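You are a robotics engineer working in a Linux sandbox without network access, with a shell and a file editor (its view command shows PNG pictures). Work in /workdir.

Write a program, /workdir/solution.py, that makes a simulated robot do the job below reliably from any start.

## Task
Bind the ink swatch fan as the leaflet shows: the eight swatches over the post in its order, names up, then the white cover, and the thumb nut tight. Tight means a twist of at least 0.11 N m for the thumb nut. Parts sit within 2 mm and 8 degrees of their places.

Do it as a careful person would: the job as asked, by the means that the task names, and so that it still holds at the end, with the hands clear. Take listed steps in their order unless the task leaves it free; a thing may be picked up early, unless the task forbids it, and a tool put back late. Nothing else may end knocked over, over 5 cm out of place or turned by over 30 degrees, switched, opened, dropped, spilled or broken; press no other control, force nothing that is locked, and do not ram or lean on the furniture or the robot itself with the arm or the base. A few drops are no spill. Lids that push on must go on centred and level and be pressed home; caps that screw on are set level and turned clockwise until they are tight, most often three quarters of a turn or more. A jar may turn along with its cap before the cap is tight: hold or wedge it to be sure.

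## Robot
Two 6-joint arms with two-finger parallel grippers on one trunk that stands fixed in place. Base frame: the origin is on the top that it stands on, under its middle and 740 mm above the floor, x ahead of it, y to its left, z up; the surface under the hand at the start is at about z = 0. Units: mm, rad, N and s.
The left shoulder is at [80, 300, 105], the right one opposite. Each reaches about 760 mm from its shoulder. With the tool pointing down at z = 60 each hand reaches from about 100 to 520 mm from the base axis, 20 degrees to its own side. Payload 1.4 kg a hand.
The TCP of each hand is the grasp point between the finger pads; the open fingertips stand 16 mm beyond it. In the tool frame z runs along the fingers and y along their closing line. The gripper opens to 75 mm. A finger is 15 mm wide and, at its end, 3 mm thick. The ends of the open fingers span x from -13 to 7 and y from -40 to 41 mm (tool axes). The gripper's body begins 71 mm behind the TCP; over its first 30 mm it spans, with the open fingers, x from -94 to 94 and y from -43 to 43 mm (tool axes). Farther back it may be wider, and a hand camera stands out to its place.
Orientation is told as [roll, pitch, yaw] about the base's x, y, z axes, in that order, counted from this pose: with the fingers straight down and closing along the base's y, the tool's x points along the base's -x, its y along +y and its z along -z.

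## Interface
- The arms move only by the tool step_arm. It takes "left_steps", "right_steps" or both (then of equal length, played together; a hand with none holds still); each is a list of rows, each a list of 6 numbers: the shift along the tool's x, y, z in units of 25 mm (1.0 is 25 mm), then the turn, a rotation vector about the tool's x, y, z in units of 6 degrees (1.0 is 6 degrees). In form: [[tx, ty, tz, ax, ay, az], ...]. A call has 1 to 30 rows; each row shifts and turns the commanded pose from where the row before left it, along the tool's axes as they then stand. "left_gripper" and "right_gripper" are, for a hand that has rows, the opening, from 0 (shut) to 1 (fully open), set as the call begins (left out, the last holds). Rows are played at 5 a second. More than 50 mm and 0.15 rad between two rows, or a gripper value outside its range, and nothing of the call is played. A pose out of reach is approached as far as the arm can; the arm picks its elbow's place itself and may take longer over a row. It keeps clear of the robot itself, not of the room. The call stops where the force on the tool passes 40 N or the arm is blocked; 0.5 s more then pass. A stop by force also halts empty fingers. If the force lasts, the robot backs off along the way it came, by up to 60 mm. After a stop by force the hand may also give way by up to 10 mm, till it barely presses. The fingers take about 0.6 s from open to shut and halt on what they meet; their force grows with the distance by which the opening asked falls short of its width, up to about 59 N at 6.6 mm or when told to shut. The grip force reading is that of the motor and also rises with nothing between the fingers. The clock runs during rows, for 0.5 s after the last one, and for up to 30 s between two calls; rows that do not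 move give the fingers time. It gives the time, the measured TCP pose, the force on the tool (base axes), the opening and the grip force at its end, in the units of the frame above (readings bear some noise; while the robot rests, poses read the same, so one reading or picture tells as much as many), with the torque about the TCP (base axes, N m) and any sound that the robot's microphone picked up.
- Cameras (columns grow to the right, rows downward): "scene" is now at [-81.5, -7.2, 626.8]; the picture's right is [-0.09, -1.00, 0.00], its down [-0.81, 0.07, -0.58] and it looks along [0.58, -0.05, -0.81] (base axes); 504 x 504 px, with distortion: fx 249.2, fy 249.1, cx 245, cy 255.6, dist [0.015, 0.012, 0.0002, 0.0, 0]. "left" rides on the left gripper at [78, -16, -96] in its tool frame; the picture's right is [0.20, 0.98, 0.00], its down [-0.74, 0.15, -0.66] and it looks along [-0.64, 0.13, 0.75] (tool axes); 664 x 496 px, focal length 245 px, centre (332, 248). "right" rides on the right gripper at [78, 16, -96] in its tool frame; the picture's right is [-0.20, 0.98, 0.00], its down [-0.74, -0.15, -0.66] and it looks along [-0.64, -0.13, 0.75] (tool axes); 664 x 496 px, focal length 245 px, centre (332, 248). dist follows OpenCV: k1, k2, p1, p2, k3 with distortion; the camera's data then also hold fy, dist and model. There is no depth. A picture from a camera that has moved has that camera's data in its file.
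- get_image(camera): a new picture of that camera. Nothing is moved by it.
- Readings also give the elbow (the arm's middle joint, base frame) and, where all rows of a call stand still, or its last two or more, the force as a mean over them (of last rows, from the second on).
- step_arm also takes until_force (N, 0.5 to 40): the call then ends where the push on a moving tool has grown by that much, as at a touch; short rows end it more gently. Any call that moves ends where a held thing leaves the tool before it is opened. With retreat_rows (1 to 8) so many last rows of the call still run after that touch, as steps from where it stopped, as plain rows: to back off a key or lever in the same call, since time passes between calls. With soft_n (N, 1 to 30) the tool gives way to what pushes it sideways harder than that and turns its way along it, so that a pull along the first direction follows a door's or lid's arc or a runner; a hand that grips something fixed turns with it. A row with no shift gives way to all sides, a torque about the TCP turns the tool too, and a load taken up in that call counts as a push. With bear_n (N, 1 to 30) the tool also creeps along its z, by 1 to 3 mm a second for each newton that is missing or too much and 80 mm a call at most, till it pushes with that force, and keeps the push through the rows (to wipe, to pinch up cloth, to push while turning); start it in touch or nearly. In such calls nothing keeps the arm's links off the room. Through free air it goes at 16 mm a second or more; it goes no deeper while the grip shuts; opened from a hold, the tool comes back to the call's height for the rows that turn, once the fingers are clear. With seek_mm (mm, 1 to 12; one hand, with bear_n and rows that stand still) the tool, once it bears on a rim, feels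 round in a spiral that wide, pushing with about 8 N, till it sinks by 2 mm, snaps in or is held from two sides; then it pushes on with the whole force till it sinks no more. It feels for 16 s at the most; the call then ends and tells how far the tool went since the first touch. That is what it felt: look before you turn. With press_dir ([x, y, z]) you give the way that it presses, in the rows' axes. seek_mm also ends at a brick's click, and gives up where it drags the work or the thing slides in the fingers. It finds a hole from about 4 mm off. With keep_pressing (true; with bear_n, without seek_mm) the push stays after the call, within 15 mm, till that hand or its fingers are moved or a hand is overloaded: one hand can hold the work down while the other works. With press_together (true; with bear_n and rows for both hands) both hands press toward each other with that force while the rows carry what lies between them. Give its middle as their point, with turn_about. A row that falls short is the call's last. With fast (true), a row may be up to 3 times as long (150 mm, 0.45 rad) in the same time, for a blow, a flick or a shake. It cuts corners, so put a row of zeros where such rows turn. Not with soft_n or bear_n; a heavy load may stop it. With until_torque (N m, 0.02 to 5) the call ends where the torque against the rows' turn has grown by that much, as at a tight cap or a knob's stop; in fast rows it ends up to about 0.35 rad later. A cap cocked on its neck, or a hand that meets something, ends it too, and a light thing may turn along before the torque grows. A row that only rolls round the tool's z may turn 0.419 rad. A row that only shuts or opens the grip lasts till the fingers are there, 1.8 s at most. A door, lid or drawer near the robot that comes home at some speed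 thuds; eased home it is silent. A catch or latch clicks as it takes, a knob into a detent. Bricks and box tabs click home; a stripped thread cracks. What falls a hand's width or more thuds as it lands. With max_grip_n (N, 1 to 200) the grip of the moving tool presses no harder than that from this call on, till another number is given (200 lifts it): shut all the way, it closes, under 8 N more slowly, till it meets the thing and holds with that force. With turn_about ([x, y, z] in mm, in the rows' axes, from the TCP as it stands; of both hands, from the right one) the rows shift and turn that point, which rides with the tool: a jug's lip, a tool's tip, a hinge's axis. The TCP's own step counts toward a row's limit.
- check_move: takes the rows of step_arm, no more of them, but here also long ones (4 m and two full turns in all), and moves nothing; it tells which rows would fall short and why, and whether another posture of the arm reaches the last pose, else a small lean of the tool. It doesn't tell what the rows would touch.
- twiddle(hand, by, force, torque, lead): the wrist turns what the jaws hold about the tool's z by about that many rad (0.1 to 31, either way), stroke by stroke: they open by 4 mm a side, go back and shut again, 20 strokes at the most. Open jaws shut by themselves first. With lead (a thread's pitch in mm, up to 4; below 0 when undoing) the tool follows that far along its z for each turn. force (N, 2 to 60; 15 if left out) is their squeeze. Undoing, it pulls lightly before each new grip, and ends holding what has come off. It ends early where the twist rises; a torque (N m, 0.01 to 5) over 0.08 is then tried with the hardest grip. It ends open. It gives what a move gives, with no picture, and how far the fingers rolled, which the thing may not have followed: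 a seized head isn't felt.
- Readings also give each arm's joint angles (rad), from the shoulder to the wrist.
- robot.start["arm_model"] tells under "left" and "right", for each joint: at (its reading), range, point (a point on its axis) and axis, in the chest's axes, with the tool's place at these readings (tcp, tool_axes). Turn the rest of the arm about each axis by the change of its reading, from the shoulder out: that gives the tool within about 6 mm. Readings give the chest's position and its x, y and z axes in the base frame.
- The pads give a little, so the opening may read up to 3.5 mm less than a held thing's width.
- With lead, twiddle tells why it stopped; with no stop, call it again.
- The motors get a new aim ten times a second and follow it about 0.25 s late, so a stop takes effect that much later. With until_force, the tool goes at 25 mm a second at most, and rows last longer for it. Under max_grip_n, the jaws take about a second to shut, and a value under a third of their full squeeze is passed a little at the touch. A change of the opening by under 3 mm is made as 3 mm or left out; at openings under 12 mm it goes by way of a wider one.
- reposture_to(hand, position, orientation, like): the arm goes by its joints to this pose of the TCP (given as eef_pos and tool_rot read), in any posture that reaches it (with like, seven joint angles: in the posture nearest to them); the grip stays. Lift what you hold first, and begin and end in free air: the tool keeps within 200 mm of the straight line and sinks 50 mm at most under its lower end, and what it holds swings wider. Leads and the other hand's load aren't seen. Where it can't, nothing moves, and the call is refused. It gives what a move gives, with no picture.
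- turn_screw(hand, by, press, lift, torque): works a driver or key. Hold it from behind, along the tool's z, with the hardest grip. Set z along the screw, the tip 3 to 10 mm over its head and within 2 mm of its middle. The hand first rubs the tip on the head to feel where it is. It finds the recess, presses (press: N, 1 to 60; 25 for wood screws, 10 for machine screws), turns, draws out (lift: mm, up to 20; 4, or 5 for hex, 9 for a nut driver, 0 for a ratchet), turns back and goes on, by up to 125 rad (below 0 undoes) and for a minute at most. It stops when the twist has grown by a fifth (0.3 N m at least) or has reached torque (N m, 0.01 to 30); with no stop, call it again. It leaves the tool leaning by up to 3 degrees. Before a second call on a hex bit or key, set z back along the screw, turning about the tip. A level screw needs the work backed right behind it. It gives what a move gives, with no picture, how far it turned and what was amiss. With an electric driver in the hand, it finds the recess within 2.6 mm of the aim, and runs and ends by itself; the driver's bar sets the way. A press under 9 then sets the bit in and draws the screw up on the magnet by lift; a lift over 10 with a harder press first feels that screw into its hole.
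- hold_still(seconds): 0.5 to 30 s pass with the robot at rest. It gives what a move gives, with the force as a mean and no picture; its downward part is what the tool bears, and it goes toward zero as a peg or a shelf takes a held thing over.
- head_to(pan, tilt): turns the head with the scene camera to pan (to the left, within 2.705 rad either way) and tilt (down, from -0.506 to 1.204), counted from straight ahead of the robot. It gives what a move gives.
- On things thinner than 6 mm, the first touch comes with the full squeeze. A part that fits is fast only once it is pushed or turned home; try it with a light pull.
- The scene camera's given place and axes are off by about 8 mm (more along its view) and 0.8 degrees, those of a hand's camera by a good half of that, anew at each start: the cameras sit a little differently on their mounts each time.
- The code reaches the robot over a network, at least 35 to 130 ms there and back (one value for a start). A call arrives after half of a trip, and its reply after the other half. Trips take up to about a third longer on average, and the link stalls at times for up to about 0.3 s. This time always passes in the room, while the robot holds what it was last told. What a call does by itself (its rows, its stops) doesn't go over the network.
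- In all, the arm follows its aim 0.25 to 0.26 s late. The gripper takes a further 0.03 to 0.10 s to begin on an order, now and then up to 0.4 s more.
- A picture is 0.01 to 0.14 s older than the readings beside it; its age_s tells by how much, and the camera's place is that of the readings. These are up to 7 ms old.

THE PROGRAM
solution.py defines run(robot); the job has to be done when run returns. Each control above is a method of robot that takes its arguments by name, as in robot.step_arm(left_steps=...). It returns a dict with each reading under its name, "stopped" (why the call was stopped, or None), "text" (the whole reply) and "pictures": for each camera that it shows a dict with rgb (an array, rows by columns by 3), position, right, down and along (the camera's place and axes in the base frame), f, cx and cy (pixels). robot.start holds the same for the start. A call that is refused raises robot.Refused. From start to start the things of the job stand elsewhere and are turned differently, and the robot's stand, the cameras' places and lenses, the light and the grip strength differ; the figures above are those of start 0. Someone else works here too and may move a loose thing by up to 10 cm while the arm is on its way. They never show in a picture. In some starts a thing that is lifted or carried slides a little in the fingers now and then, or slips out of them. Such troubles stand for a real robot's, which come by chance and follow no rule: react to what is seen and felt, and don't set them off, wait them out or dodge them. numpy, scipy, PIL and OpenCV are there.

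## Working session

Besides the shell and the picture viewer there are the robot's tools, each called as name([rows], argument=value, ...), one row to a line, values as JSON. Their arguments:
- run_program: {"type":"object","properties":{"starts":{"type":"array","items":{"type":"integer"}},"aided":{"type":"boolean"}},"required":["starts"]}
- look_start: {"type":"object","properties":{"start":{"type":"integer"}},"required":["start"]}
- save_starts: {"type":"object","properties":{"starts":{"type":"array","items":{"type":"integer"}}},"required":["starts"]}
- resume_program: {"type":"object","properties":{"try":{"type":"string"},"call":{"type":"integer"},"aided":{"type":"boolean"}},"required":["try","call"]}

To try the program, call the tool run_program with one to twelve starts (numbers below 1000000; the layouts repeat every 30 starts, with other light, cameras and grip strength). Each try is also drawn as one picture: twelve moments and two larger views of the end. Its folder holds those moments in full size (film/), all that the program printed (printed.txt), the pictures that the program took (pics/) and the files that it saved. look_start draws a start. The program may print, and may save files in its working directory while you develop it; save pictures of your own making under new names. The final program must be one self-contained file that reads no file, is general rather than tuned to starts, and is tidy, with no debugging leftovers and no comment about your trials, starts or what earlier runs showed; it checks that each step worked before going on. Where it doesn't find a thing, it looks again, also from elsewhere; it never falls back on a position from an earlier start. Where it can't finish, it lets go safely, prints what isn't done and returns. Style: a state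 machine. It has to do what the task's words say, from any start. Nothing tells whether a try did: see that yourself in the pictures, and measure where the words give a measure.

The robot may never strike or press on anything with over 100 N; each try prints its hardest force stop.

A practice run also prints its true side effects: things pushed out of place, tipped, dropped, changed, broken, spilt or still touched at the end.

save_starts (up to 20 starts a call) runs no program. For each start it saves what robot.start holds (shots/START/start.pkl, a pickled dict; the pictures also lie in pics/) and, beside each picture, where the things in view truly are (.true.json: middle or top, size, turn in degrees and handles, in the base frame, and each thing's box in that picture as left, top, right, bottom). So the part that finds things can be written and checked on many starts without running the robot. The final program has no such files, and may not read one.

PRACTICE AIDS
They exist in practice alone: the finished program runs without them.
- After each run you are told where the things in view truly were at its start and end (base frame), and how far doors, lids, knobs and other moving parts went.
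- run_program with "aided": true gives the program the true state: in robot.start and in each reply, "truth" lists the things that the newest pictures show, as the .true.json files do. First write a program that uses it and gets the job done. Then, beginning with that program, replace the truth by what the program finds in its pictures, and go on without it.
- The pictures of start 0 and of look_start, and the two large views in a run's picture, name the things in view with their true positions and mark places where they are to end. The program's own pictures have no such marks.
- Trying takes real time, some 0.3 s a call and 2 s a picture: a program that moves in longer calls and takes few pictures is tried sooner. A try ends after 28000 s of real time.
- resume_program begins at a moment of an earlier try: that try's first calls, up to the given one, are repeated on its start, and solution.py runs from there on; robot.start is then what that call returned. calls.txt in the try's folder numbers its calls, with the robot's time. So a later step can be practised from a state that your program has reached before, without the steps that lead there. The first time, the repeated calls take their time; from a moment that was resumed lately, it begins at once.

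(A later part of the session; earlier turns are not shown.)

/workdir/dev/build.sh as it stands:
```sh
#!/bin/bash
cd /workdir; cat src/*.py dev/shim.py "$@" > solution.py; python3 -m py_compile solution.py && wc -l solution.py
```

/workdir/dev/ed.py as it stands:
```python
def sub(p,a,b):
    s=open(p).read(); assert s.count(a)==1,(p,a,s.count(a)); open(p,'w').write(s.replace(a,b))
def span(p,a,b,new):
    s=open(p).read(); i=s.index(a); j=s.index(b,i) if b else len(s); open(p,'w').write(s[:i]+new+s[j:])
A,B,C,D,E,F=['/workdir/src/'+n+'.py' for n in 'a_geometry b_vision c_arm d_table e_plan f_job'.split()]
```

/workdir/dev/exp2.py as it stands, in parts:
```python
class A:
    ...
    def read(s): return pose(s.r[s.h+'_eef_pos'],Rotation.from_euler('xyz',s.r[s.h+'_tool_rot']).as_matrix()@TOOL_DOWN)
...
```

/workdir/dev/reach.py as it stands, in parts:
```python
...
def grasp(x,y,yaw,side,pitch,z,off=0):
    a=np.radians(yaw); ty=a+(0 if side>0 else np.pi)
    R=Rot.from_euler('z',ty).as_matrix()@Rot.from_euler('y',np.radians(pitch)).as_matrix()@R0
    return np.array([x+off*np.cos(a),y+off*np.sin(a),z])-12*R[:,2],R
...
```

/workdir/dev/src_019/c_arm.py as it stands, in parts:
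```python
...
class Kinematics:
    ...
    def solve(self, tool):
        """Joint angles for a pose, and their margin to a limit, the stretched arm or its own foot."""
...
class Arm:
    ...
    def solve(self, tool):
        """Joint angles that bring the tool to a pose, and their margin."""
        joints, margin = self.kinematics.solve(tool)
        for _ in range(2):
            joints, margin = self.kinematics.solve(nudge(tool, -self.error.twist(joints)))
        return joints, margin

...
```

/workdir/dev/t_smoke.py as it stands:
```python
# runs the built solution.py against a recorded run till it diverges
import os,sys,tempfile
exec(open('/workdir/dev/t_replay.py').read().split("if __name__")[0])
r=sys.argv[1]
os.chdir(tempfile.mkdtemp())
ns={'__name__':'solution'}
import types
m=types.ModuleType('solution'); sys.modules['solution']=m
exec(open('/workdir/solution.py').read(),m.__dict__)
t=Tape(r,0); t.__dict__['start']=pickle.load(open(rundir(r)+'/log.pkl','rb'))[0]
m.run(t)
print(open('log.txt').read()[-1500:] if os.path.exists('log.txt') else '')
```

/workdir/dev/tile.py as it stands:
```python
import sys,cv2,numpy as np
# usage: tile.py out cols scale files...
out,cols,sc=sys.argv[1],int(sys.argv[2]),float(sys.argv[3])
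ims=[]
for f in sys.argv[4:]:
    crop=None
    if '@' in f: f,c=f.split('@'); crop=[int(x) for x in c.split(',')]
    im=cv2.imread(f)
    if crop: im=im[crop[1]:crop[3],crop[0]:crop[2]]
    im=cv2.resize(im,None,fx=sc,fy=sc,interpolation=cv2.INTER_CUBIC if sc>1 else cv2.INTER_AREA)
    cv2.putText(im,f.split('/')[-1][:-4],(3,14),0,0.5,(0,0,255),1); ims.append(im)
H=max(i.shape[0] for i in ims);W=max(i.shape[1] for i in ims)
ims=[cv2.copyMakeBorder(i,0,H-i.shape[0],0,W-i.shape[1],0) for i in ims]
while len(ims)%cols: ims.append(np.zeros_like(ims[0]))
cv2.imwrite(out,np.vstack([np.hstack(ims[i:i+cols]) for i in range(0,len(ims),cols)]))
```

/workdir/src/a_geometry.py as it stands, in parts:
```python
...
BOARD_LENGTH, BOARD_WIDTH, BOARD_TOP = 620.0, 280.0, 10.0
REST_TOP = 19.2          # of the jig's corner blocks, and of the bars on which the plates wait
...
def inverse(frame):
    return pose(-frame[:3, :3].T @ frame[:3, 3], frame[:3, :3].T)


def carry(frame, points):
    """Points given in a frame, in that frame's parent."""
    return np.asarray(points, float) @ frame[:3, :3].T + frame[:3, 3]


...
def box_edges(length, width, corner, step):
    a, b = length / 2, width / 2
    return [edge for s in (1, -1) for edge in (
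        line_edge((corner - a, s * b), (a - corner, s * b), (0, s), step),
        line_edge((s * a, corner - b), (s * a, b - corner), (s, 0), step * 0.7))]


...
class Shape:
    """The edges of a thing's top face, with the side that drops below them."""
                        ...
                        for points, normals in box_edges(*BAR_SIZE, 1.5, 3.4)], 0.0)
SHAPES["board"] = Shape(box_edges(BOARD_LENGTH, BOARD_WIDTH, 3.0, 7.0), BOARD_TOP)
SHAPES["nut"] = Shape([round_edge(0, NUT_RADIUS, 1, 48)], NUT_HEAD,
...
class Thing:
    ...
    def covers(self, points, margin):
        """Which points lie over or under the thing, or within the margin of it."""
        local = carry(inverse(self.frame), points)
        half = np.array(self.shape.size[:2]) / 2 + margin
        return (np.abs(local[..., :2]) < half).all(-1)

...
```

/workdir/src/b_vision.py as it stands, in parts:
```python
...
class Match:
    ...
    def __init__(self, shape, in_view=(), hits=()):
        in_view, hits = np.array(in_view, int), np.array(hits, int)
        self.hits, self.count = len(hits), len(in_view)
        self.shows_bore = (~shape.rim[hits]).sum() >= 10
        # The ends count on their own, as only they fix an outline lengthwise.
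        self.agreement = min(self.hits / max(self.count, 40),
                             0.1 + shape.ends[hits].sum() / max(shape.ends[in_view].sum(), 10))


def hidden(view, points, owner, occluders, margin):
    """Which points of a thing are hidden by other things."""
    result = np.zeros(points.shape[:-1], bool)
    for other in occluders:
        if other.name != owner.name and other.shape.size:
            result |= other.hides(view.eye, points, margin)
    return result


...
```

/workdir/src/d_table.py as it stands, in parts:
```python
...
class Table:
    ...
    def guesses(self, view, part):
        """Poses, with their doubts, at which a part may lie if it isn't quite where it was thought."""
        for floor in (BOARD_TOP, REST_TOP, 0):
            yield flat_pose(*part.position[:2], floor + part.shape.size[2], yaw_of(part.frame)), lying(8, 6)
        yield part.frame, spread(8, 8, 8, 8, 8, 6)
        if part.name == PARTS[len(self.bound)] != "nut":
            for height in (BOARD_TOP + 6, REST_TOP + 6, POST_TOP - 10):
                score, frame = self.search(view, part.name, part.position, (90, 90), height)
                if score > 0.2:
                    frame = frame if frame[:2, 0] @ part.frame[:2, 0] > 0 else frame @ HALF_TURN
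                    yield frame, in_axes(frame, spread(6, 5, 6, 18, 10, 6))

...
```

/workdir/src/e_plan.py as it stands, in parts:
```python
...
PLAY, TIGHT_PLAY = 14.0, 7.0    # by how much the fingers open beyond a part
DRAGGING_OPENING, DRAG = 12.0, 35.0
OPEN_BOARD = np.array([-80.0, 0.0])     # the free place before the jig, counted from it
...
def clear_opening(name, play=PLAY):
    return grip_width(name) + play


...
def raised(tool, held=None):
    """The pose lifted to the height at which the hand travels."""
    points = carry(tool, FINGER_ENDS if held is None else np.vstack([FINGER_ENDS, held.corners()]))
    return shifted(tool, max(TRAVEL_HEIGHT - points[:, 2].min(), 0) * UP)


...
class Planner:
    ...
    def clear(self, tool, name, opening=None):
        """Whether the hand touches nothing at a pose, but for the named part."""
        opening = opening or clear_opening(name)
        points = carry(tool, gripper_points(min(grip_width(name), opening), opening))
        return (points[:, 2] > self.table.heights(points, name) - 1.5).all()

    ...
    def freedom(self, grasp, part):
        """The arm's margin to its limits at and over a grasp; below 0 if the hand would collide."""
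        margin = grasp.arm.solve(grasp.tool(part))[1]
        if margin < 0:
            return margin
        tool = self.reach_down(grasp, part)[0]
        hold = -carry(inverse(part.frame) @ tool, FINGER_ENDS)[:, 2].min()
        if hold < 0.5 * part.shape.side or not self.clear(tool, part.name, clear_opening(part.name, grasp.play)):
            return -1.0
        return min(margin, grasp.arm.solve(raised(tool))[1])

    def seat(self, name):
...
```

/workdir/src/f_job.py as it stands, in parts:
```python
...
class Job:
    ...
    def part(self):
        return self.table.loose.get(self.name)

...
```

View /workdir/view/t.png

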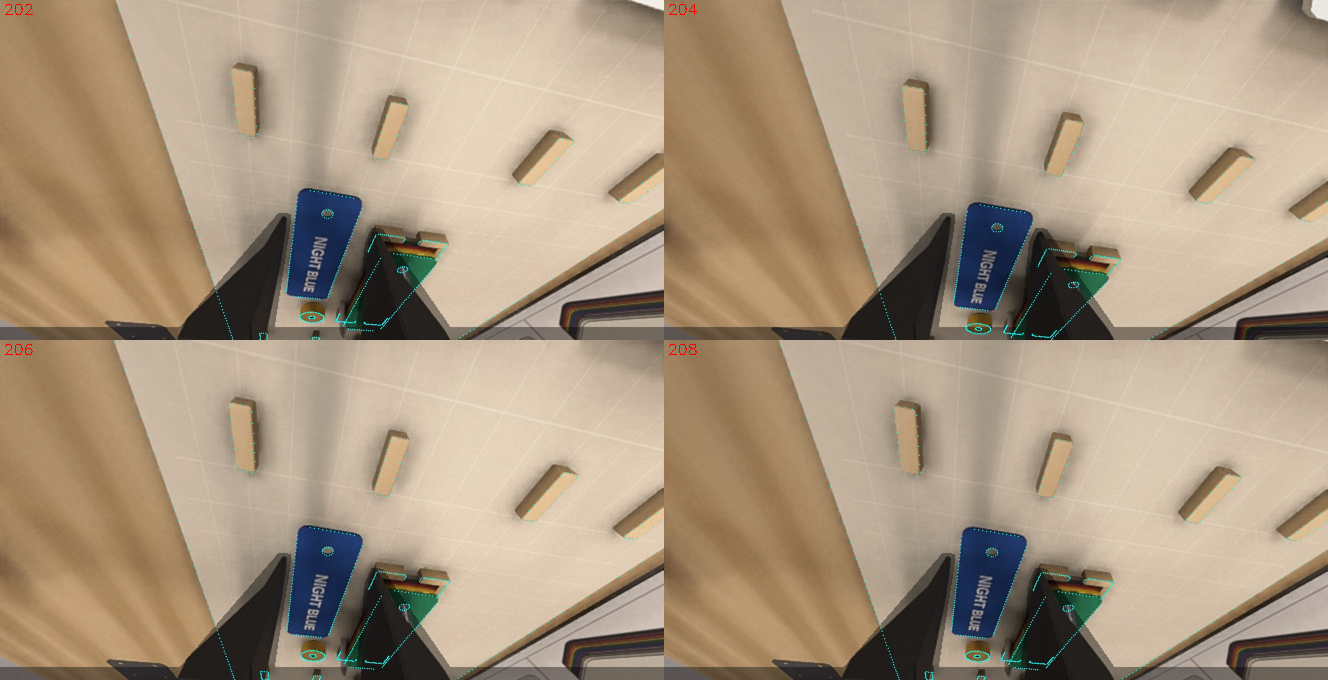

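```bash
cd /workdir && cat > dev/x7.py <<'EOF'
exec(open('dev/ed.py').read())
sub(E,'''        if hold < 0.5 * part.shape.side or not self.clear(tool, part.name, clear_opening(part.name, grasp.play)):
            return -1.0
        return min(margin, grasp.arm.solve(raised(tool))[1])
''','''        opening = clear_opening(part.name, grasp.play)
        if hold < 0.5 * part.shape.side or not self.clear(tool, part.name, opening):
            return -1.0
        if not self.clear(tool, part.name, opening + 8):
            margin = min(margin, CRAMPED)
        return min(margin, grasp.arm.solve(raised(tool))[1])
''')
sub(E,'DRAGGING_OPENING, DRAG =','CRAMPED = 0.05              # what counts as the margin of a grasp with little room beside the fingers\nDRAGGING_OPENING, DRAG =')
sub(D,'''        for floor in (BOARD_TOP, REST_TOP, 0):
''','''        on_board = self.board.covers(part.position, -15)
        for floor in (BOARD_TOP,) + (REST_TOP,) * (part.name != "nut") + (0,) * (not on_board):
''')
sub(A,'''SHAPES["board"] = Shape(box_edges(BOARD_LENGTH, BOARD_WIDTH, 3.0, 7.0), BOARD_TOP)''','''SHAPES["board"] = Shape(box_edges(BOARD_LENGTH, BOARD_WIDTH, 3.0, 7.0), BOARD_TOP)''')
sub(D,'''        on_board = self.board.covers(part.position, -15)
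''','''        on_board = (np.abs(carry(inverse(self.jig), part.position)[:2]) + 15 < (BOARD_LENGTH / 2, BOARD_WIDTH / 2)).all()
''')
EOF
python3 dev/x7.py; cat dev/x5.py; cat dev/t_multi.py | head -40
```

```text
exec(open('/workdir/dev/t_multi.py').read().split("if __name__")[0])
for r in sys.argv[1].split(','):
    FIX={f[5]:f for f in pickle.load(open(rundir(r)+'/log.pkl','rb'))[2]}
    t0=time.time(); N=0; sh=[]
    for n,state,table,arm in cases(r):
        table.place_jig(table.jig); N+=1
        held=arm.held and arm.held.frame.copy()
        v=table.observe(arm); d=v.debug
        diff=carry(v.carrier,TIP)-carry(nudge(arm.read_pose,FIX[n][2]),TIP); s=d['total'][0]/max(d['total'][1],80); sh.append(s)
        if (np.linalg.norm(diff)>1.3 and state in('thread','lower','regrip','confirm')) or s<0.62 or (arm.held and 'load' not in v.seen): print(r[9:],n,state,diff.round(1),line(v)[:110],getattr(v,'load_match',''),flush=True)
    print(r,N,round(time.time()-t0),'share',np.percentile(sh,[5,25,50,75]))
exec(open('/workdir/dev/load.py').read())
import io
def cases(r):
    for n,state,b in pickle.load(open(f'/workdir/dev/cases/{r}.pkl','rb')):
        table,arm=_U(io.BytesIO(b)).load(); arm.robot=Replay(r,n); yield n,state,table,arm
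def rank(m): return (m[0]+2*m[2])/max(m[1]+2*m[3],80)
if __name__=='__main__':
  for r in sys.argv[1].split(','):
    for n,state,table,arm in cases(r):
        view=arm.view(); doubt=arm.error.advance(arm.joints); view.carrier=arm.tool
        view.balance(table.board,table.solids()+arm.loads)
        if arm.held and not arm.held.leans:
            close,tool=view.with_fingers(),view.carrier; res=[]
            for along,reach in((0,5),(-2.5,2),(2.5,2)):
                load=arm.held.at(tool@pinched(arm.held)@pose((along,0,0)),in_axes(tool,IN_HAND)); close.carrier=tool
                m=fit_outlines(close,FIXED,[load],reach)[1][load.name]
                e=find_edges(close,load,1.5,()); rs=edge_terms(close,load,e)[0]; bore=((np.abs(rs)<0.7)&~load.shape.rim[e[0][e[3]]]).sum()
                res.append((m[0],bore,carry(inverse(tool)@load.frame,(HOLE_AT*(load.name!='nut'),0,0))))
            b=max(res,key=lambda x:x[0]+x[1]); d=b[2]-res[0][2]
            print('L',r[9:],n,state,load.name,[(int(x[0]),int(x[1])) for x in res],d.round(1),'BIG' if np.linalg.norm(d)>0.8 else '')
            table.fit_load(arm,view)
        occ=table.solids()+arm.loads; tool=arm.tool; fits=[]
        for s in (0*SURPRISE,SURPRISE):
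            f=Sighting(view,tool,doubt,s,table,occ); fits.append((np.sum([NO_MATCH,*f.matches.values()],0),f.carrier,f.share))
        old=fits[0] if fits[0][2]>0.8 else max(fits,key=lambda f:f[2])
        for d in (-5,5):
            view.carrier=shifted(fits[0][1],d*table.jig[:3,0])
            th=[t.at(t.frame) for t in f.things if t.doubt is not ROUGHLY and not t.leans]
            th=[{x.name:x for x in table.landmarks()}[t.name].at({x.name:x for x in table.landmarks()}[t.name].frame) for t in th]
            _,m=fit_outlines(view,doubt+SURPRISE,th,3,occ,tool); fits.append((np.sum([NO_MATCH,*m.values()],0),view.carrier,0))
        b=max(fits,key=lambda f:rank(f[0])); d=carry(b[1],TIP)-carry(old[1],TIP)
        print('C',r[9:],n,state,round(rank(old[0]),2),[round(float(rank(f[0])),2) for f in fits],d.round(1),'BIG' if np.linalg.norm(d)>1.2 else '',flush=True)
```

```bash
cd /workdir && (python3 dev/x5.py 019_start11 > /tmp/a.txt &  python3 dev/x5.py 019_start19 > /tmp/b.txt; wait; cat /tmp/a.txt /tmp/b.txt); python3 dev/tile.py view/t.png 2 0.5 runs/019_start11/o/179.jpg runs/019_start19/o/193.jpg runs/019_start19/o/284.jpg runs/019_start0/o/147.jpg
```

```text
11 179 pick [-0.7 -0.4  0.4] innov [-0.8 -1.3 -0.1 -0.1 -0.  -0.1] n1 [175 185] boa41/41 bar29/39 cov105/105 Hcov[0.   1.31] (84, 110, True, 1.0)
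019_start11 120 27 share [0.72 0.86 0.9  0.93]
19 193 thread [ 0.1  0.  -0. ] innov [ 0.4  0.4  0.4  0.2  0.  -0. ] n2 [197 243] boa74/74 blo49/62 bar50/77 blu19/25 bro5/5  (84, 105, True, 1.0)
19 284 lay_out [ 0.4 -6.4  2.5] innov [ 1.6 -1.5 -1.8  0.6  1.  -0.4] n2 [111 233] boa7/24 blo26/29 bar45/100 cov33/80  (52, 62, True, 1.0)
019_start19 125 31 share [0.71 0.82 0.86 0.91]
```

View /workdir/view/t.png

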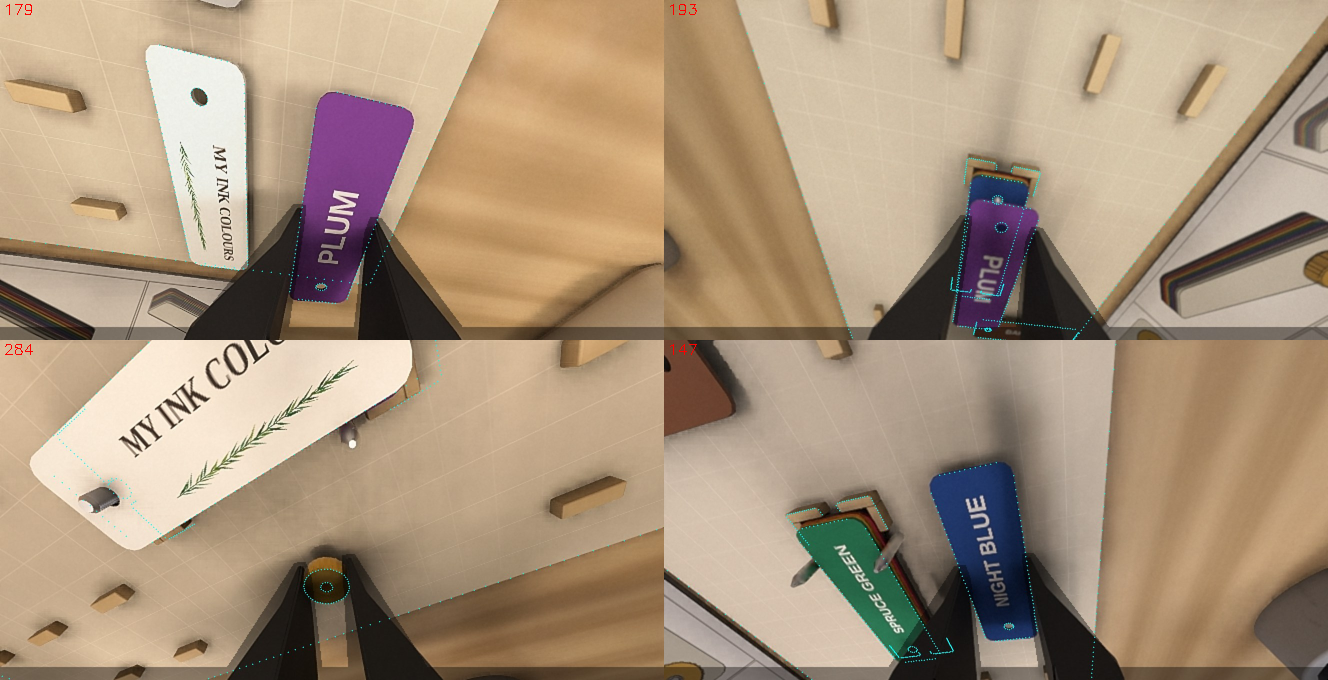

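```bash
cd /workdir && cat > dev/x7.py <<'EOF'
exec(open('dev/ed.py').read())
span(B,'        # The ends count on their own','\n\ndef hidden','''        # The ends count on their own, as only they or the hole fix an outline lengthwise.
        lengthwise = 0.1 + shape.ends[hits].sum() / max(shape.ends[in_view].sum(), 10)
        self.agreement = min(self.hits / max(self.count, 40), max(lengthwise, 0.7 * self.shows_bore))
''')
EOF
python3 dev/x7.py; dev/build.sh; python3 dev/t_smoke.py 019_start7 2>&1 | tail -12 | cut -c1-200; rm -rf dev/src_021; cp -r src dev/src_021
```

```text
1928 solution.py
  File "<string>", line 1921, in _run
  File "<string>", line 1918, in drive
  File "<string>", line 1516, in step
  File "<string>", line 1637, in pick
  File "<string>", line 1886, in observe
  File "<string>", line 1125, in observe
  File "<string>", line 930, in view
  File "<string>", line 1871, in f
  File "<string>", line 9, in f
Diverged: 39: get_image
```

run_program(starts=[0,9,16,20,21,22,23,24,25,26,27,28])

```text
start 0: the program ran to its end; ended at 421 s after 237 calls; force stops 0; side effects: none; picture: runs/021_start0/film.png
truly, at the start (base frame, mm): red swatch middle [252.0, 35.0, 20.0], turned 0.0 degrees; orange swatch middle [388.0, 35.0, 20.0], turned -180.0 degrees; yellow swatch middle [388.0, -285.0, 20.0], turned 0.0 degrees; green swatch middle [252.0, 175.0, 20.0], turned 0.0 degrees; blue swatch middle [252.0, -215.0, 20.0], turned -180.0 degrees; purple swatch middle [388.0, 175.0, 20.0], turned -180.0 degrees; brown swatch middle [388.0, -215.0, 20.0], turned 0.0 degrees; grey swatch middle [252.0, 105.0, 20.0], turned -180.0 degrees; fan front cover middle [388.0, 105.0, 21.0], turned 0.0 degrees; thumb nut middle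 [389.0, -337.0, 17.0], turned 173.0 degrees; fan back cover middle [320.0, -90.0, 32.0], turned -90.0 degrees; beige project board middle [320.0, -90.0, 23.0], turned -90.0 degrees; green t-shirt middle [521.0, 598.0, 34.0], its own corners (two of the hem, then the upper outer ends) [[489.0, 587.0, 13.0], [515.0, 580.0, 5.0], [579.0, 512.0, 5.0], [494.0, 698.0, 6.0]], the middle of its top edge [565.0, 615.0, 6.0], 21% lying open; shirt basket middle [520.0, 600.0, 43.0], turned -90.0 degrees; leaflet middle [578.0, -1.0, 133.0], turned -91.0 degrees; folded red t-shirt middle [95.0, 605.0, 31.0], turned -89.0 degrees
truly, at the end (base frame, mm): red swatch middle [320.0, -90.0, 21.0], turned -90.0 degrees; orange swatch middle [320.0, -90.0, 23.0], turned -90.0 degrees; yellow swatch middle [321.0, -90.0, 25.0], turned -90.0 degrees; green swatch middle [321.0, -89.0, 27.0], turned -90.0 degrees; blue swatch middle [321.0, -90.0, 29.0], turned -90.0 degrees; purple swatch middle [243.0, -92.0, 11.0], turned -92.0 degrees; brown swatch middle [388.0, -215.0, 20.0], turned 0.0 degrees; grey swatch middle [252.0, 105.0, 20.0], turned -180.0 degrees; fan front cover middle [388.0, 105.0, 21.0], turned 0.0 degrees; thumb nut middle [389.0, -337.0, 17.0], turned 173.0 degrees; folded red t-shirt middle [95.0, 605.0, 31.0], turned -89.0 degrees; folded red t-shirt middle [105.0, 609.0, 10.0], turned -91.0 degrees; green t-shirt middle [521.0, 598.0, 34.0], its own corners (two of the hem, then the upper outer ends) [[489.0, 587.0, 13.0], [515.0, 580.0, 5.0], [579.0, 512.0, 5.0], [494.0, 698.0, 6.0]], the middle of its top edge [565.0, 615.0, 6.0], 21% lying open; shirt basket middle [520.0, 600.0, 43.0], turned -90.0 degrees; fan back cover middle [320.0, -90.0, 32.0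], turned -90.0 degrees; beige project board middle [320.0, -90.0, 23.0], turned -90.0 degrees
lay_out: stopped in row 28 (right hand): the held thing left the tool; the commanded pose is now the measured one
pick: the purple part isn't as it was in the fingers
lay_out: the purple part isn't as it was in the fingers
lay_out: the purple part isn't as it was in the fingers
lay_out: the purple part isn't as it was in the fingers
lay_out: the purple part isn't as it was in the fingers
lay_out: the purple part isn't as it was in the fingers
lay_out: the purple part isn't as it was in the fingers
lay_out: the purple part isn't as it was in the fingers
lay_out: the purple part isn't as it was in the fingers
Not done: these parts are not on the post: purple, brown, grey, cover, nut
real 814 cpu 41

start 9: the program ran to its end; ended at 836 s after 424 calls; force stops 0; side effects: none; picture: runs/021_start9/film.png
truly, at the start (base frame, mm): red swatch middle [252.0, 85.0, 20.0], turned 0.0 degrees; orange swatch middle [388.0, 85.0, 20.0], turned -180.0 degrees; yellow swatch middle [388.0, -235.0, 20.0], turned 0.0 degrees; green swatch middle [252.0, 225.0, 20.0], turned 0.0 degrees; blue swatch middle [252.0, -165.0, 20.0], turned -180.0 degrees; purple swatch middle [388.0, 225.0, 20.0], turned -180.0 degrees; brown swatch middle [388.0, -165.0, 20.0], turned 0.0 degrees; grey swatch middle [252.0, 155.0, 20.0], turned -180.0 degrees; fan front cover middle [388.0, 155.0, 21.0], turned 0.0 degrees; thumb nut middle [255.0, -83.0, 17.0], turned 175.0 degrees; fan back cover middle [320.0, -40.0, 32.0], turned -90.0 degrees; beige project board middle [320.0, -40.0, 23.0], turned -90.0 degrees; leaflet middle [585.0, -38.0, 133.0], turned -91.0 degrees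; green t-shirt middle [521.0, 648.0, 34.0], its own corners (two of the hem, then the upper outer ends) [[489.0, 637.0, 13.0], [515.0, 630.0, 5.0], [579.0, 562.0, 5.0], [494.0, 748.0, 6.0]], the middle of its top edge [565.0, 665.0, 6.0], 21% lying open; shirt basket middle [520.0, 650.0, 43.0], turned -90.0 degrees
truly, at the end (base frame, mm): red swatch middle [320.0, -39.0, 21.0], turned -90.0 degrees; orange swatch middle [320.0, -40.0, 23.0], turned -89.0 degrees; green swatch middle [319.0, -39.0, 27.0], turned -89.0 degrees; blue swatch middle [319.0, -39.0, 29.0], turned -89.0 degrees; purple swatch middle [319.0, -39.0, 31.0], turned -89.0 degrees; brown swatch middle [319.0, -39.0, 33.0], turned -90.0 degrees; grey swatch middle [319.0, -39.0, 35.0], turned -90.0 degrees; fan front cover middle [319.0, -39.0, 37.0], turned -90.0 degrees; thumb nut middle [320.0, 5.0, 45.0], turned 62.0 degrees; folded red t-shirt middle [95.0, 655.0, 31.0], turned -89.0 degrees; folded red t-shirt middle [105.0, 659.0, 10.0], turned -91.0 degrees; green t-shirt middle [521.0, 648.0, 34.0], its own corners (two of the hem, then the upper outer ends) [[489.0, 637.0, 13.0], [515.0, 630.0, 5.0], [579.0, 562.0, 5.0], [494.0, 748.0, 6.0]], the middle of its top edge [565.0, 665.0, 6.0], 21% lying open; shirt basket middle [520.0, 650.0, 43.0], turned -90.0 degrees; fan back cover middle [320.0, -40.0, 32.0], turned -90.0 degrees; beige project board middle [320.0, -40.0, 23.0], turned -90.0 degrees
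The fan is bound and its nut is tight.
real 2037 cpu 47

start 16: the program ran to its end; ended at 778 s after 397 calls; force stops 0; side effects: none; picture: runs/021_start16/film.png
truly, at the start (base frame, mm): red swatch middle [302.0, 235.0, 20.0], turned 0.0 degrees; orange swatch middle [438.0, 235.0, 20.0], turned -180.0 degrees; yellow swatch middle [438.0, -85.0, 20.0], turned 0.0 degrees; green swatch middle [302.0, 375.0, 20.0], turned 0.0 degrees; blue swatch middle [302.0, -15.0, 20.0], turned -180.0 degrees; purple swatch middle [438.0, 375.0, 20.0], turned -180.0 degrees; brown swatch middle [438.0, -15.0, 20.0], turned 0.0 degrees; grey swatch middle [302.0, 305.0, 20.0], turned -180.0 degrees; fan front cover middle [438.0, 305.0, 21.0], turned 0.0 degrees; thumb nut middle [349.0, -176.0, 17.0], turned -17.0 degrees; fan back cover middle [370.0, 110.0, 32.0], turned -90.0 degrees; beige project board middle [370.0, 110.0, 23.0], turned -90.0 degrees; leaflet middle [633.0, 79.0, 133.0], turned -92.0 degrees
truly, at the end (base frame, mm): yellow swatch middle [370.0, 111.0, 25.0], turned -90.0 degrees; grey swatch middle [370.0, 110.0, 35.0], turned -89.0 degrees; fan front cover middle [369.0, 111.0, 37.0], turned -90.0 degrees; thumb nut middle [370.0, 155.0, 45.0], turned 149.0 degrees; fan back cover middle [370.0, 110.0, 32.0], turned -90.0 degrees; beige project board middle [370.0, 110.0, 23.0], turned -90.0 degrees; folded red t-shirt middle [145.0, 805.0, 31.0], turned -89.0 degrees; folded red t-shirt middle [155.0, 809.0, 10.0], turned -91.0 degrees
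The fan is bound and its nut is tight.
real 1863 cpu 42

start 20: the program ran to its end; ended at 897 s after 478 calls; force stops 0; side effects: none; picture: runs/021_start20/film.png
truly, at the start (base frame, mm): red swatch middle [302.0, 185.0, 20.0], turned 0.0 degrees; orange swatch middle [438.0, 185.0, 20.0], turned -180.0 degrees; yellow swatch middle [438.0, -135.0, 20.0], turned 0.0 degrees; green swatch middle [302.0, 325.0, 20.0], turned 0.0 degrees; blue swatch middle [302.0, -65.0, 20.0], turned -180.0 degrees; purple swatch middle [438.0, 325.0, 20.0], turned -180.0 degrees; brown swatch middle [438.0, -65.0, 20.0], turned 0.0 degrees; grey swatch middle [302.0, 255.0, 20.0], turned -180.0 degrees; fan front cover middle [438.0, 255.0, 21.0], turned 0.0 degrees; thumb nut middle [400.0, -225.0, 17.0], turned -92.0 degrees; fan back cover middle [370.0, 60.0, 32.0], turned -90.0 degrees; beige project board middle [370.0, 60.0, 23.0], turned -90.0 degrees; leaflet middle [630.0, 60.0, 133.0], turned -90.0 degrees
truly, at the end (base frame, mm): red swatch middle [370.0, 60.0, 21.0], turned -91.0 degrees; yellow swatch middle [370.0, 60.0, 25.0], turned -90.0 degrees; blue swatch middle [370.0, 60.0, 29.0], turned -91.0 degrees; brown swatch middle [370.0, 61.0, 33.0], turned -90.0 degrees; fan front cover middle [370.0, 61.0, 37.0], turned -91.0 degrees; thumb nut middle [370.0, 105.0, 45.0], turned 60.0 degrees; folded red t-shirt middle [145.0, 755.0, 31.0], turned -89.0 degrees; folded red t-shirt middle [155.0, 759.0, 10.0], turned -91.0 degrees; fan back cover middle [370.0, 60.0, 32.0], turned -90.0 degrees; beige project board middle [370.0, 60.0, 23.0], turned -90.0 degrees
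thread: stopped in row 8 (left hand): the held thing left the tool; the commanded pose is now the measured one
pick: the purple part isn't as it was in the fingers
recover: stopped in row 1 (left hand): the held thing left the tool; the commanded pose is now the measured one
The fan is bound and its nut is tight.
real 2017 cpu 57

start 21: the program ran to its end; ended at 812 s after 426 calls; force stops 0; side effects: none; picture: runs/021_start21/film.png
truly, at the start (base frame, mm): red swatch middle [252.0, 35.0, 20.0], turned 0.0 degrees; orange swatch middle [388.0, 35.0, 20.0], turned -180.0 degrees; yellow swatch middle [388.0, -285.0, 20.0], turned 0.0 degrees; green swatch middle [252.0, 175.0, 20.0], turned 0.0 degrees; blue swatch middle [252.0, -215.0, 20.0], turned -180.0 degrees; purple swatch middle [388.0, 175.0, 20.0], turned -180.0 degrees; brown swatch middle [388.0, -215.0, 20.0], turned 0.0 degrees; grey swatch middle [252.0, 105.0, 20.0], turned -180.0 degrees; fan front cover middle [388.0, 105.0, 21.0], turned 0.0 degrees; thumb nut middle [262.0, -322.0, 17.0], turned -142.0 degrees; fan back cover middle [320.0, -90.0, 32.0], turned -90.0 degrees; beige project board middle [320.0, -90.0, 23.0], turned -90.0 degrees; leaflet middle [587.0, -46.0, 133.0], turned -89.0 degrees; green t-shirt middle [521.0, 598.0, 34.0], its own corners (two of the hem, then the upper outer ends) [[489.0, 587.0, 13.0], [515.0, 580.0, 5.0], [579.0, 512.0, 5.0], [494.0, 698.0, 6.0]], the middle of its top edge [565.0, 615.0, 6.0], 21% lying open; shirt basket middle [520.0, 600.0, 43.0], turned -90.0 degrees; folded red t-shirt middle [105.0, 609.0, 10.0], turned -91.0 degrees
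truly, at the end (base frame, mm): red swatch middle [320.0, -90.0, 21.0], turned -90.0 degrees; orange swatch middle [319.0, -90.0, 23.0], turned -91.0 degrees; yellow swatch middle [320.0, -90.0, 25.0], turned -91.0 degrees; blue swatch middle [320.0, -90.0, 29.0], turned -90.0 degrees; purple swatch middle [320.0, -90.0, 31.0], turned -90.0 degrees; brown swatch middle [320.0, -90.0, 33.0], turned -90.0 degrees; grey swatch middle [320.0, -90.0, 35.0], turned -90.0 degrees; fan front cover middle [319.0, -90.0, 37.0], turned -90.0 degrees; thumb nut middle [320.0, -45.0, 45.0], turned -147.0 degrees; folded red t-shirt middle [95.0, 605.0, 31.0], turned -89.0 degrees; folded red t-shirt middle [105.0, 609.0, 10.0], turned -91.0 degrees; green t-shirt middle [521.0, 598.0, 34.0], its own corners (two of the hem, then the upper outer ends) [[489.0, 587.0, 13.0], [515.0, 580.0, 5.0], [579.0, 512.0, 5.0], [494.0, 698.0, 6.0]], the middle of its top edge [565.0, 615.0, 6.0], 21% lying open; shirt basket middle [520.0, 600.0, 43.0], turned -90.0 degrees; fan back cover middle [320.0, -90.0, 32.0], turned -90.0 degrees; beige project board middle [320.0, -90.0, 23.0], turned -90.0 degrees
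The fan is bound and its nut is tight.
real 1962 cpu 47

start 22: the program ran to its end; ended at 919 s after 476 calls; force stops 0; side effects: none; picture: runs/021_start22/film.png
truly, at the start (base frame, mm): red swatch middle [302.0, 135.0, 20.0], turned 0.0 degrees; orange swatch middle [438.0, 135.0, 20.0], turned -180.0 degrees; yellow swatch middle [438.0, -185.0, 20.0], turned 0.0 degrees; green swatch middle [302.0, 275.0, 20.0], turned 0.0 degrees; blue swatch middle [302.0, -115.0, 20.0], turned -180.0 degrees; purple swatch middle [438.0, 275.0, 20.0], turned -180.0 degrees; brown swatch middle [438.0, -115.0, 20.0], turned 0.0 degrees; grey swatch middle [302.0, 205.0, 20.0], turned -180.0 degrees; fan front cover middle [438.0, 205.0, 21.0], turned 0.0 degrees; thumb nut middle [444.0, -283.0, 17.0], turned -46.0 degrees; leaflet middle [637.0, 121.0, 133.0], turned -91.0 degrees; fan back cover middle [370.0, 10.0, 32.0], turned -90.0 degrees; beige project board middle [370.0, 10.0, 23.0], turned -90.0 degrees; green t-shirt middle [571.0, 698.0, 34.0], its own corners (two of the hem, then the upper outer ends) [[539.0, 687.0, 13.0], [565.0, 680.0, 5.0], [629.0, 612.0, 5.0], [544.0, 798.0, 6.0]], the middle of its top edge [615.0, 715.0, 6.0], 21% lying open; shirt basket middle [570.0, 700.0, 43.0], turned -90.0 degrees
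truly, at the end (base frame, mm): orange swatch middle [369.0, 11.0, 23.0], turned -91.0 degrees; green swatch middle [370.0, 11.0, 27.0], turned -91.0 degrees; blue swatch middle [370.0, 10.0, 29.0], turned -90.0 degrees; brown swatch middle [370.0, 11.0, 33.0], turned -90.0 degrees; fan front cover middle [370.0, 10.0, 37.0], turned -90.0 degrees; thumb nut middle [370.0, 55.0, 45.0], turned 108.0 degrees; folded red t-shirt middle [145.0, 705.0, 31.0], turned -89.0 degrees; folded red t-shirt middle [155.0, 709.0, 10.0], turned -91.0 degrees; green t-shirt middle [571.0, 698.0, 34.0], its own corners (two of the hem, then the upper outer ends) [[539.0, 687.0, 13.0], [565.0, 680.0, 5.0], [629.0, 612.0, 5.0], [544.0, 798.0, 6.0]], the middle of its top edge [615.0, 715.0, 6.0], 21% lying open; shirt basket middle [570.0, 700.0, 43.0], turned -90.0 degrees
thread: stopped in row 11 (left hand): the held thing left the tool; the commanded pose is now the measured one
The fan is bound and its nut is tight.
real 2217 cpu 61

start 23: the program ran to its end; ended at 975 s after 520 calls; force stops 0; side effects: none; picture: runs/021_start23/film.png
truly, at the start (base frame, mm): red swatch middle [252.0, 135.0, 20.0], turned 0.0 degrees; orange swatch middle [388.0, 135.0, 20.0], turned -180.0 degrees; yellow swatch middle [388.0, -185.0, 20.0], turned 0.0 degrees; green swatch middle [252.0, 275.0, 20.0], turned 0.0 degrees; blue swatch middle [252.0, -115.0, 20.0], turned -180.0 degrees; purple swatch middle [388.0, 275.0, 20.0], turned -180.0 degrees; brown swatch middle [388.0, -115.0, 20.0], turned 0.0 degrees; grey swatch middle [252.0, 205.0, 20.0], turned -180.0 degrees; fan front cover middle [388.0, 205.0, 21.0], turned 0.0 degrees; thumb nut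 middle [351.0, -276.0, 17.0], turned -28.0 degrees; fan back cover middle [320.0, 10.0, 32.0], turned -90.0 degrees; beige project board middle [320.0, 10.0, 23.0], turned -90.0 degrees; leaflet middle [580.0, 10.0, 133.0], turned -90.0 degrees; green t-shirt middle [521.0, 698.0, 34.0], its own corners (two of the hem, then the upper outer ends) [[489.0, 687.0, 13.0], [515.0, 680.0, 5.0], [579.0, 612.0, 5.0], [494.0, 798.0, 6.0]], the middle of its top edge [565.0, 715.0, 6.0], 21% lying open; shirt basket middle [520.0, 700.0, 43.0], turned -90.0 degrees
truly, at the end (base frame, mm): orange swatch middle [310.0, 3.0, 23.0], turned -73.0 degrees; yellow swatch middle [320.0, 11.0, 25.0], turned -91.0 degrees; green swatch middle [320.0, 11.0, 27.0], turned -90.0 degrees; purple swatch middle [320.0, 10.0, 31.0], turned -90.0 degrees; grey swatch middle [321.0, 10.0, 35.0], turned -90.0 degrees; fan front cover middle [320.0, 10.0, 37.0], turned -91.0 degrees; thumb nut middle [320.0, 55.0, 45.0], turned 49.0 degrees; folded red t-shirt middle [95.0, 705.0, 31.0], turned -89.0 degrees; folded red t-shirt middle [105.0, 709.0, 10.0], turned -91.0 degrees; green t-shirt middle [521.0, 698.0, 34.0], its own corners (two of the hem, then the upper outer ends) [[489.0, 687.0, 13.0], [515.0, 680.0, 5.0], [579.0, 612.0, 5.0], [494.0, 798.0, 6.0]], the middle of its top edge [565.0, 715.0, 6.0], 21% lying open; shirt basket middle [520.0, 700.0, 43.0], turned -90.0 degrees
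thread: stopped in row 22 (left hand): the held thing left the tool; the commanded pose is now the measured one
The fan is bound and its nut is tight.
real 2331 cpu 67

start 24: the program ran to its end; ended at 731 s after 402 calls; force stops 0; side effects: none; picture: runs/021_start24/film.png
truly, at the start (base frame, mm): red swatch middle [202.0, 185.0, 20.0], turned 0.0 degrees; orange swatch middle [338.0, 185.0, 20.0], turned -180.0 degrees; yellow swatch middle [338.0, -135.0, 20.0], turned 0.0 degrees; green swatch middle [202.0, 325.0, 20.0], turned 0.0 degrees; blue swatch middle [202.0, -65.0, 20.0], turned -180.0 degrees; purple swatch middle [338.0, 325.0, 20.0], turned -180.0 degrees; brown swatch middle [338.0, -65.0, 20.0], turned 0.0 degrees; grey swatch middle [202.0, 255.0, 20.0], turned -180.0 degrees; fan front cover middle [338.0, 255.0, 21.0], turned 0.0 degrees; thumb nut middle [179.0, -220.0, 17.0], turned 149.0 degrees; leaflet middle [532.0, 77.0, 133.0], turned -92.0 degrees; fan back cover middle [270.0, 60.0, 32.0], turned -90.0 degrees; beige project board middle [270.0, 60.0, 23.0], turned -90.0 degrees
truly, at the end (base frame, mm): red swatch middle [270.0, 60.0, 21.0], turned -90.0 degrees; yellow swatch middle [269.0, 60.0, 25.0], turned -91.0 degrees; blue swatch middle [270.0, 61.0, 29.0], turned -90.0 degrees; purple swatch middle [270.0, 60.0, 31.0], turned -91.0 degrees; brown swatch middle [270.0, 61.0, 33.0], turned -90.0 degrees; grey swatch middle [270.0, 61.0, 35.0], turned -90.0 degrees; fan front cover middle [270.0, 61.0, 37.0], turned -90.0 degrees; thumb nut middle [270.0, 105.0, 45.0], turned -52.0 degrees; green t-shirt middle [471.0, 748.0, 34.0], its own corners (two of the hem, then the upper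 outer ends) [[439.0, 737.0, 13.0], [465.0, 730.0, 5.0], [529.0, 662.0, 5.0], [444.0, 848.0, 6.0]], the middle of its top edge [515.0, 765.0, 6.0], 21% lying open; shirt basket middle [470.0, 750.0, 43.0], turned -90.0 degrees; folded red t-shirt middle [45.0, 755.0, 31.0], turned -89.0 degrees; folded red t-shirt middle [55.0, 759.0, 10.0], turned -91.0 degrees; beige project board middle [270.0, 60.0, 23.0], turned -90.0 degrees
The fan is bound and its nut is tight.
real 1883 cpu 49

start 25: the program ran to its end; ended at 796 s after 417 calls; force stops 0; side effects: none; picture: runs/021_start25/film.png
truly, at the start (base frame, mm): red swatch middle [202.0, 185.0, 20.0], turned 0.0 degrees; orange swatch middle [338.0, 185.0, 20.0], turned -180.0 degrees; yellow swatch middle [338.0, -135.0, 20.0], turned 0.0 degrees; green swatch middle [202.0, 325.0, 20.0], turned 0.0 degrees; blue swatch middle [202.0, -65.0, 20.0], turned -180.0 degrees; purple swatch middle [338.0, 325.0, 20.0], turned -180.0 degrees; brown swatch middle [338.0, -65.0, 20.0], turned 0.0 degrees; grey swatch middle [202.0, 255.0, 20.0], turned -180.0 degrees; fan front cover middle [338.0, 255.0, 21.0], turned 0.0 degrees; thumb nut middle [218.0, -226.0, 17.0], turned -60.0 degrees; fan back cover middle [270.0, 60.0, 32.0], turned -90.0 degrees; beige project board middle [270.0, 60.0, 23.0], turned -90.0 degrees; leaflet middle [533.0, -7.0, 133.0], turned -88.0 degrees
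truly, at the end (base frame, mm): yellow swatch middle [270.0, 60.0, 25.0], turned -90.0 degrees; blue swatch middle [270.0, 60.0, 29.0], turned -90.0 degrees; grey swatch middle [269.0, 60.0, 35.0], turned -90.0 degrees; fan front cover middle [269.0, 60.0, 37.0], turned -90.0 degrees; thumb nut middle [270.0, 105.0, 45.0], turned -75.0 degrees; green t-shirt middle [471.0, 748.0, 34.0], its own corners (two of the hem, then the upper outer ends) [[439.0, 737.0, 13.0], [465.0, 730.0, 5.0], [529.0, 662.0, 5.0], [444.0, 848.0, 6.0]], the middle of its top edge [515.0, 765.0, 6.0], 21% lying open; fan back cover middle [270.0, 60.0, 32.0], turned -90.0 degrees; shirt basket middle [470.0, 750.0, 43.0], turned -90.0 degrees; beige project board middle [270.0, 60.0, 23.0], turned -90.0 degrees; folded red t-shirt middle [45.0, 755.0, 31.0], turned -89.0 degrees; folded red t-shirt middle [55.0, 759.0, 10.0], turned -91.0 degrees
thread: stopped in row 4 (left hand): the held thing left the tool; the commanded pose is now the measured one
The fan is bound and its nut is tight.
real 1873 cpu 49

start 26: the program ran to its end; ended at 870 s after 461 calls; force stops 0; side effects: none; picture: runs/021_start26/film.png
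truly, at the start (base frame, mm): red swatch middle [252.0, 135.0, 20.0], turned 0.0 degrees; orange swatch middle [388.0, 135.0, 20.0], turned -180.0 degrees; yellow swatch middle [388.0, -185.0, 20.0], turned 0.0 degrees; green swatch middle [252.0, 275.0, 20.0], turned 0.0 degrees; blue swatch middle [252.0, -115.0, 20.0], turned -180.0 degrees; purple swatch middle [388.0, 275.0, 20.0], turned -180.0 degrees; brown swatch middle [388.0, -115.0, 20.0], turned 0.0 degrees; grey swatch middle [252.0, 205.0, 20.0], turned -180.0 degrees; fan front cover middle [388.0, 205.0, 21.0], turned 0.0 degrees; thumb nut middle [415.0, -236.0, 17.0], turned -141.0 degrees; fan back cover middle [320.0, 10.0, 32.0], turned -90.0 degrees; leaflet middle [588.0, 44.0, 133.0], turned -90.0 degrees; beige project board middle [320.0, 10.0, 23.0], turned -90.0 degrees; green t-shirt middle [521.0, 698.0, 34.0], its own corners (two of the hem, then the upper outer ends) [[489.0, 687.0, 13.0], [515.0, 680.0, 5.0], [579.0, 612.0, 5.0], [494.0, 798.0, 6.0]], the middle of its top edge [565.0, 715.0, 6.0], 21% lying open; shirt basket middle [520.0, 700.0, 43.0], turned -90.0 degrees
truly, at the end (base frame, mm): orange swatch middle [319.0, 10.0, 23.0], turned -90.0 degrees; yellow swatch middle [320.0, 10.0, 25.0], turned -90.0 degrees; blue swatch middle [319.0, 10.0, 29.0], turned -90.0 degrees; brown swatch middle [319.0, 10.0, 33.0], turned -91.0 degrees; grey swatch middle [320.0, 10.0, 35.0], turned -91.0 degrees; fan front cover middle [319.0, 11.0, 37.0], turned -91.0 degrees; thumb nut middle [320.0, 55.0, 45.0], turned 14.0 degrees; folded red t-shirt middle [95.0, 705.0, 31.0], turned -89.0 degrees; folded red t-shirt middle [105.0, 709.0, 10.0], turned -91.0 degrees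; green t-shirt middle [521.0, 698.0, 34.0], its own corners (two of the hem, then the upper outer ends) [[489.0, 687.0, 13.0], [515.0, 680.0, 5.0], [579.0, 612.0, 5.0], [494.0, 798.0, 6.0]], the middle of its top edge [565.0, 715.0, 6.0], 21% lying open; shirt basket middle [520.0, 700.0, 43.0], turned -90.0 degrees
The fan is bound and its nut is tight.
real 2071 cpu 52

start 27: the program ran to its end; ended at 783 s after 425 calls; force stops 0; side effects: none; picture: runs/021_start27/film.png
truly, at the start (base frame, mm): red swatch middle [252.0, 135.0, 20.0], turned 0.0 degrees; orange swatch middle [388.0, 135.0, 20.0], turned -180.0 degrees; yellow swatch middle [388.0, -185.0, 20.0], turned 0.0 degrees; green swatch middle [252.0, 275.0, 20.0], turned 0.0 degrees; blue swatch middle [252.0, -115.0, 20.0], turned -180.0 degrees; purple swatch middle [388.0, 275.0, 20.0], turned -180.0 degrees; brown swatch middle [388.0, -115.0, 20.0], turned 0.0 degrees; grey swatch middle [252.0, 205.0, 20.0], turned -180.0 degrees; fan front cover middle [388.0, 205.0, 21.0], turned 0.0 degrees; thumb nut middle [254.0, -242.0, 17.0], turned 126.0 degrees; fan back cover middle [320.0, 10.0, 32.0], turned -90.0 degrees; beige project board middle [320.0, 10.0, 23.0], turned -90.0 degrees; leaflet middle [584.0, 32.0, 133.0], turned -91.0 degrees; green t-shirt middle [521.0, 698.0, 34.0], its own corners (two of the hem, then the upper outer ends) [[489.0, 687.0, 13.0], [515.0, 680.0, 5.0], [579.0, 612.0, 5.0], [494.0, 798.0, 6.0]], the middle of its top edge [565.0, 715.0, 6.0], 21% lying open; shirt basket middle [520.0, 700.0, 43.0], turned -90.0 degrees
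truly, at the end (base frame, mm): brown swatch middle [320.0, 10.0, 33.0], turned -90.0 degrees; fan front cover middle [320.0, 10.0, 37.0], turned -90.0 degrees; thumb nut middle [320.0, 55.0, 45.0], turned -75.0 degrees; folded red t-shirt middle [95.0, 705.0, 31.0], turned -89.0 degrees; folded red t-shirt middle [105.0, 709.0, 10.0], turned -91.0 degrees; green t-shirt middle [521.0, 698.0, 34.0], its own corners (two of the hem, then the upper outer ends) [[489.0, 687.0, 13.0], [515.0, 680.0, 5.0], [579.0, 612.0, 5.0], [494.0, 798.0, 6.0]], the middle of its top edge [565.0, 715.0, 6.0], 21% lying open; shirt basket middle [520.0, 700.0, 43.0], turned -90.0 degrees
The fan is bound and its nut is tight.
real 1972 cpu 50

start 28: the program ran to its end; ended at 831 s after 431 calls; force stops 0; side effects: none; picture: runs/021_start28/film.png
truly, at the start (base frame, mm): red swatch middle [302.0, 185.0, 20.0], turned 0.0 degrees; orange swatch middle [438.0, 185.0, 20.0], turned -180.0 degrees; yellow swatch middle [438.0, -135.0, 20.0], turned 0.0 degrees; green swatch middle [302.0, 325.0, 20.0], turned 0.0 degrees; blue swatch middle [302.0, -65.0, 20.0], turned -180.0 degrees; purple swatch middle [438.0, 325.0, 20.0], turned -180.0 degrees; brown swatch middle [438.0, -65.0, 20.0], turned 0.0 degrees; grey swatch middle [302.0, 255.0, 20.0], turned -180.0 degrees; fan front cover middle [438.0, 255.0, 21.0], turned 0.0 degrees; thumb nut middle [303.0, 42.0, 17.0], turned 31.0 degrees; fan back cover middle [370.0, 60.0, 32.0], turned -90.0 degrees; beige project board middle [370.0, 60.0, 23.0], turned -90.0 degrees; leaflet middle [630.0, 68.0, 133.0], turned -92.0 degrees
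truly, at the end (base frame, mm): green swatch middle [370.0, 60.0, 27.0], turned -90.0 degrees; grey swatch middle [370.0, 60.0, 35.0], turned -90.0 degrees; fan front cover middle [370.0, 61.0, 37.0], turned -90.0 degrees; thumb nut middle [370.0, 105.0, 45.0], turned -75.0 degrees; folded red t-shirt middle [145.0, 755.0, 31.0], turned -89.0 degrees; folded red t-shirt middle [155.0, 759.0, 10.0], turned -91.0 degrees; beige project board middle [370.0, 60.0, 23.0], turned -90.0 degrees
lay_out: stopped in row 4 (left hand): the held thing left the tool; the commanded pose is now the measured one
thread: stopped in row 9 (left hand): the held thing left the tool; the commanded pose is now the measured one
The fan is bound and its nut is tight.
real 1982 cpu 47
```

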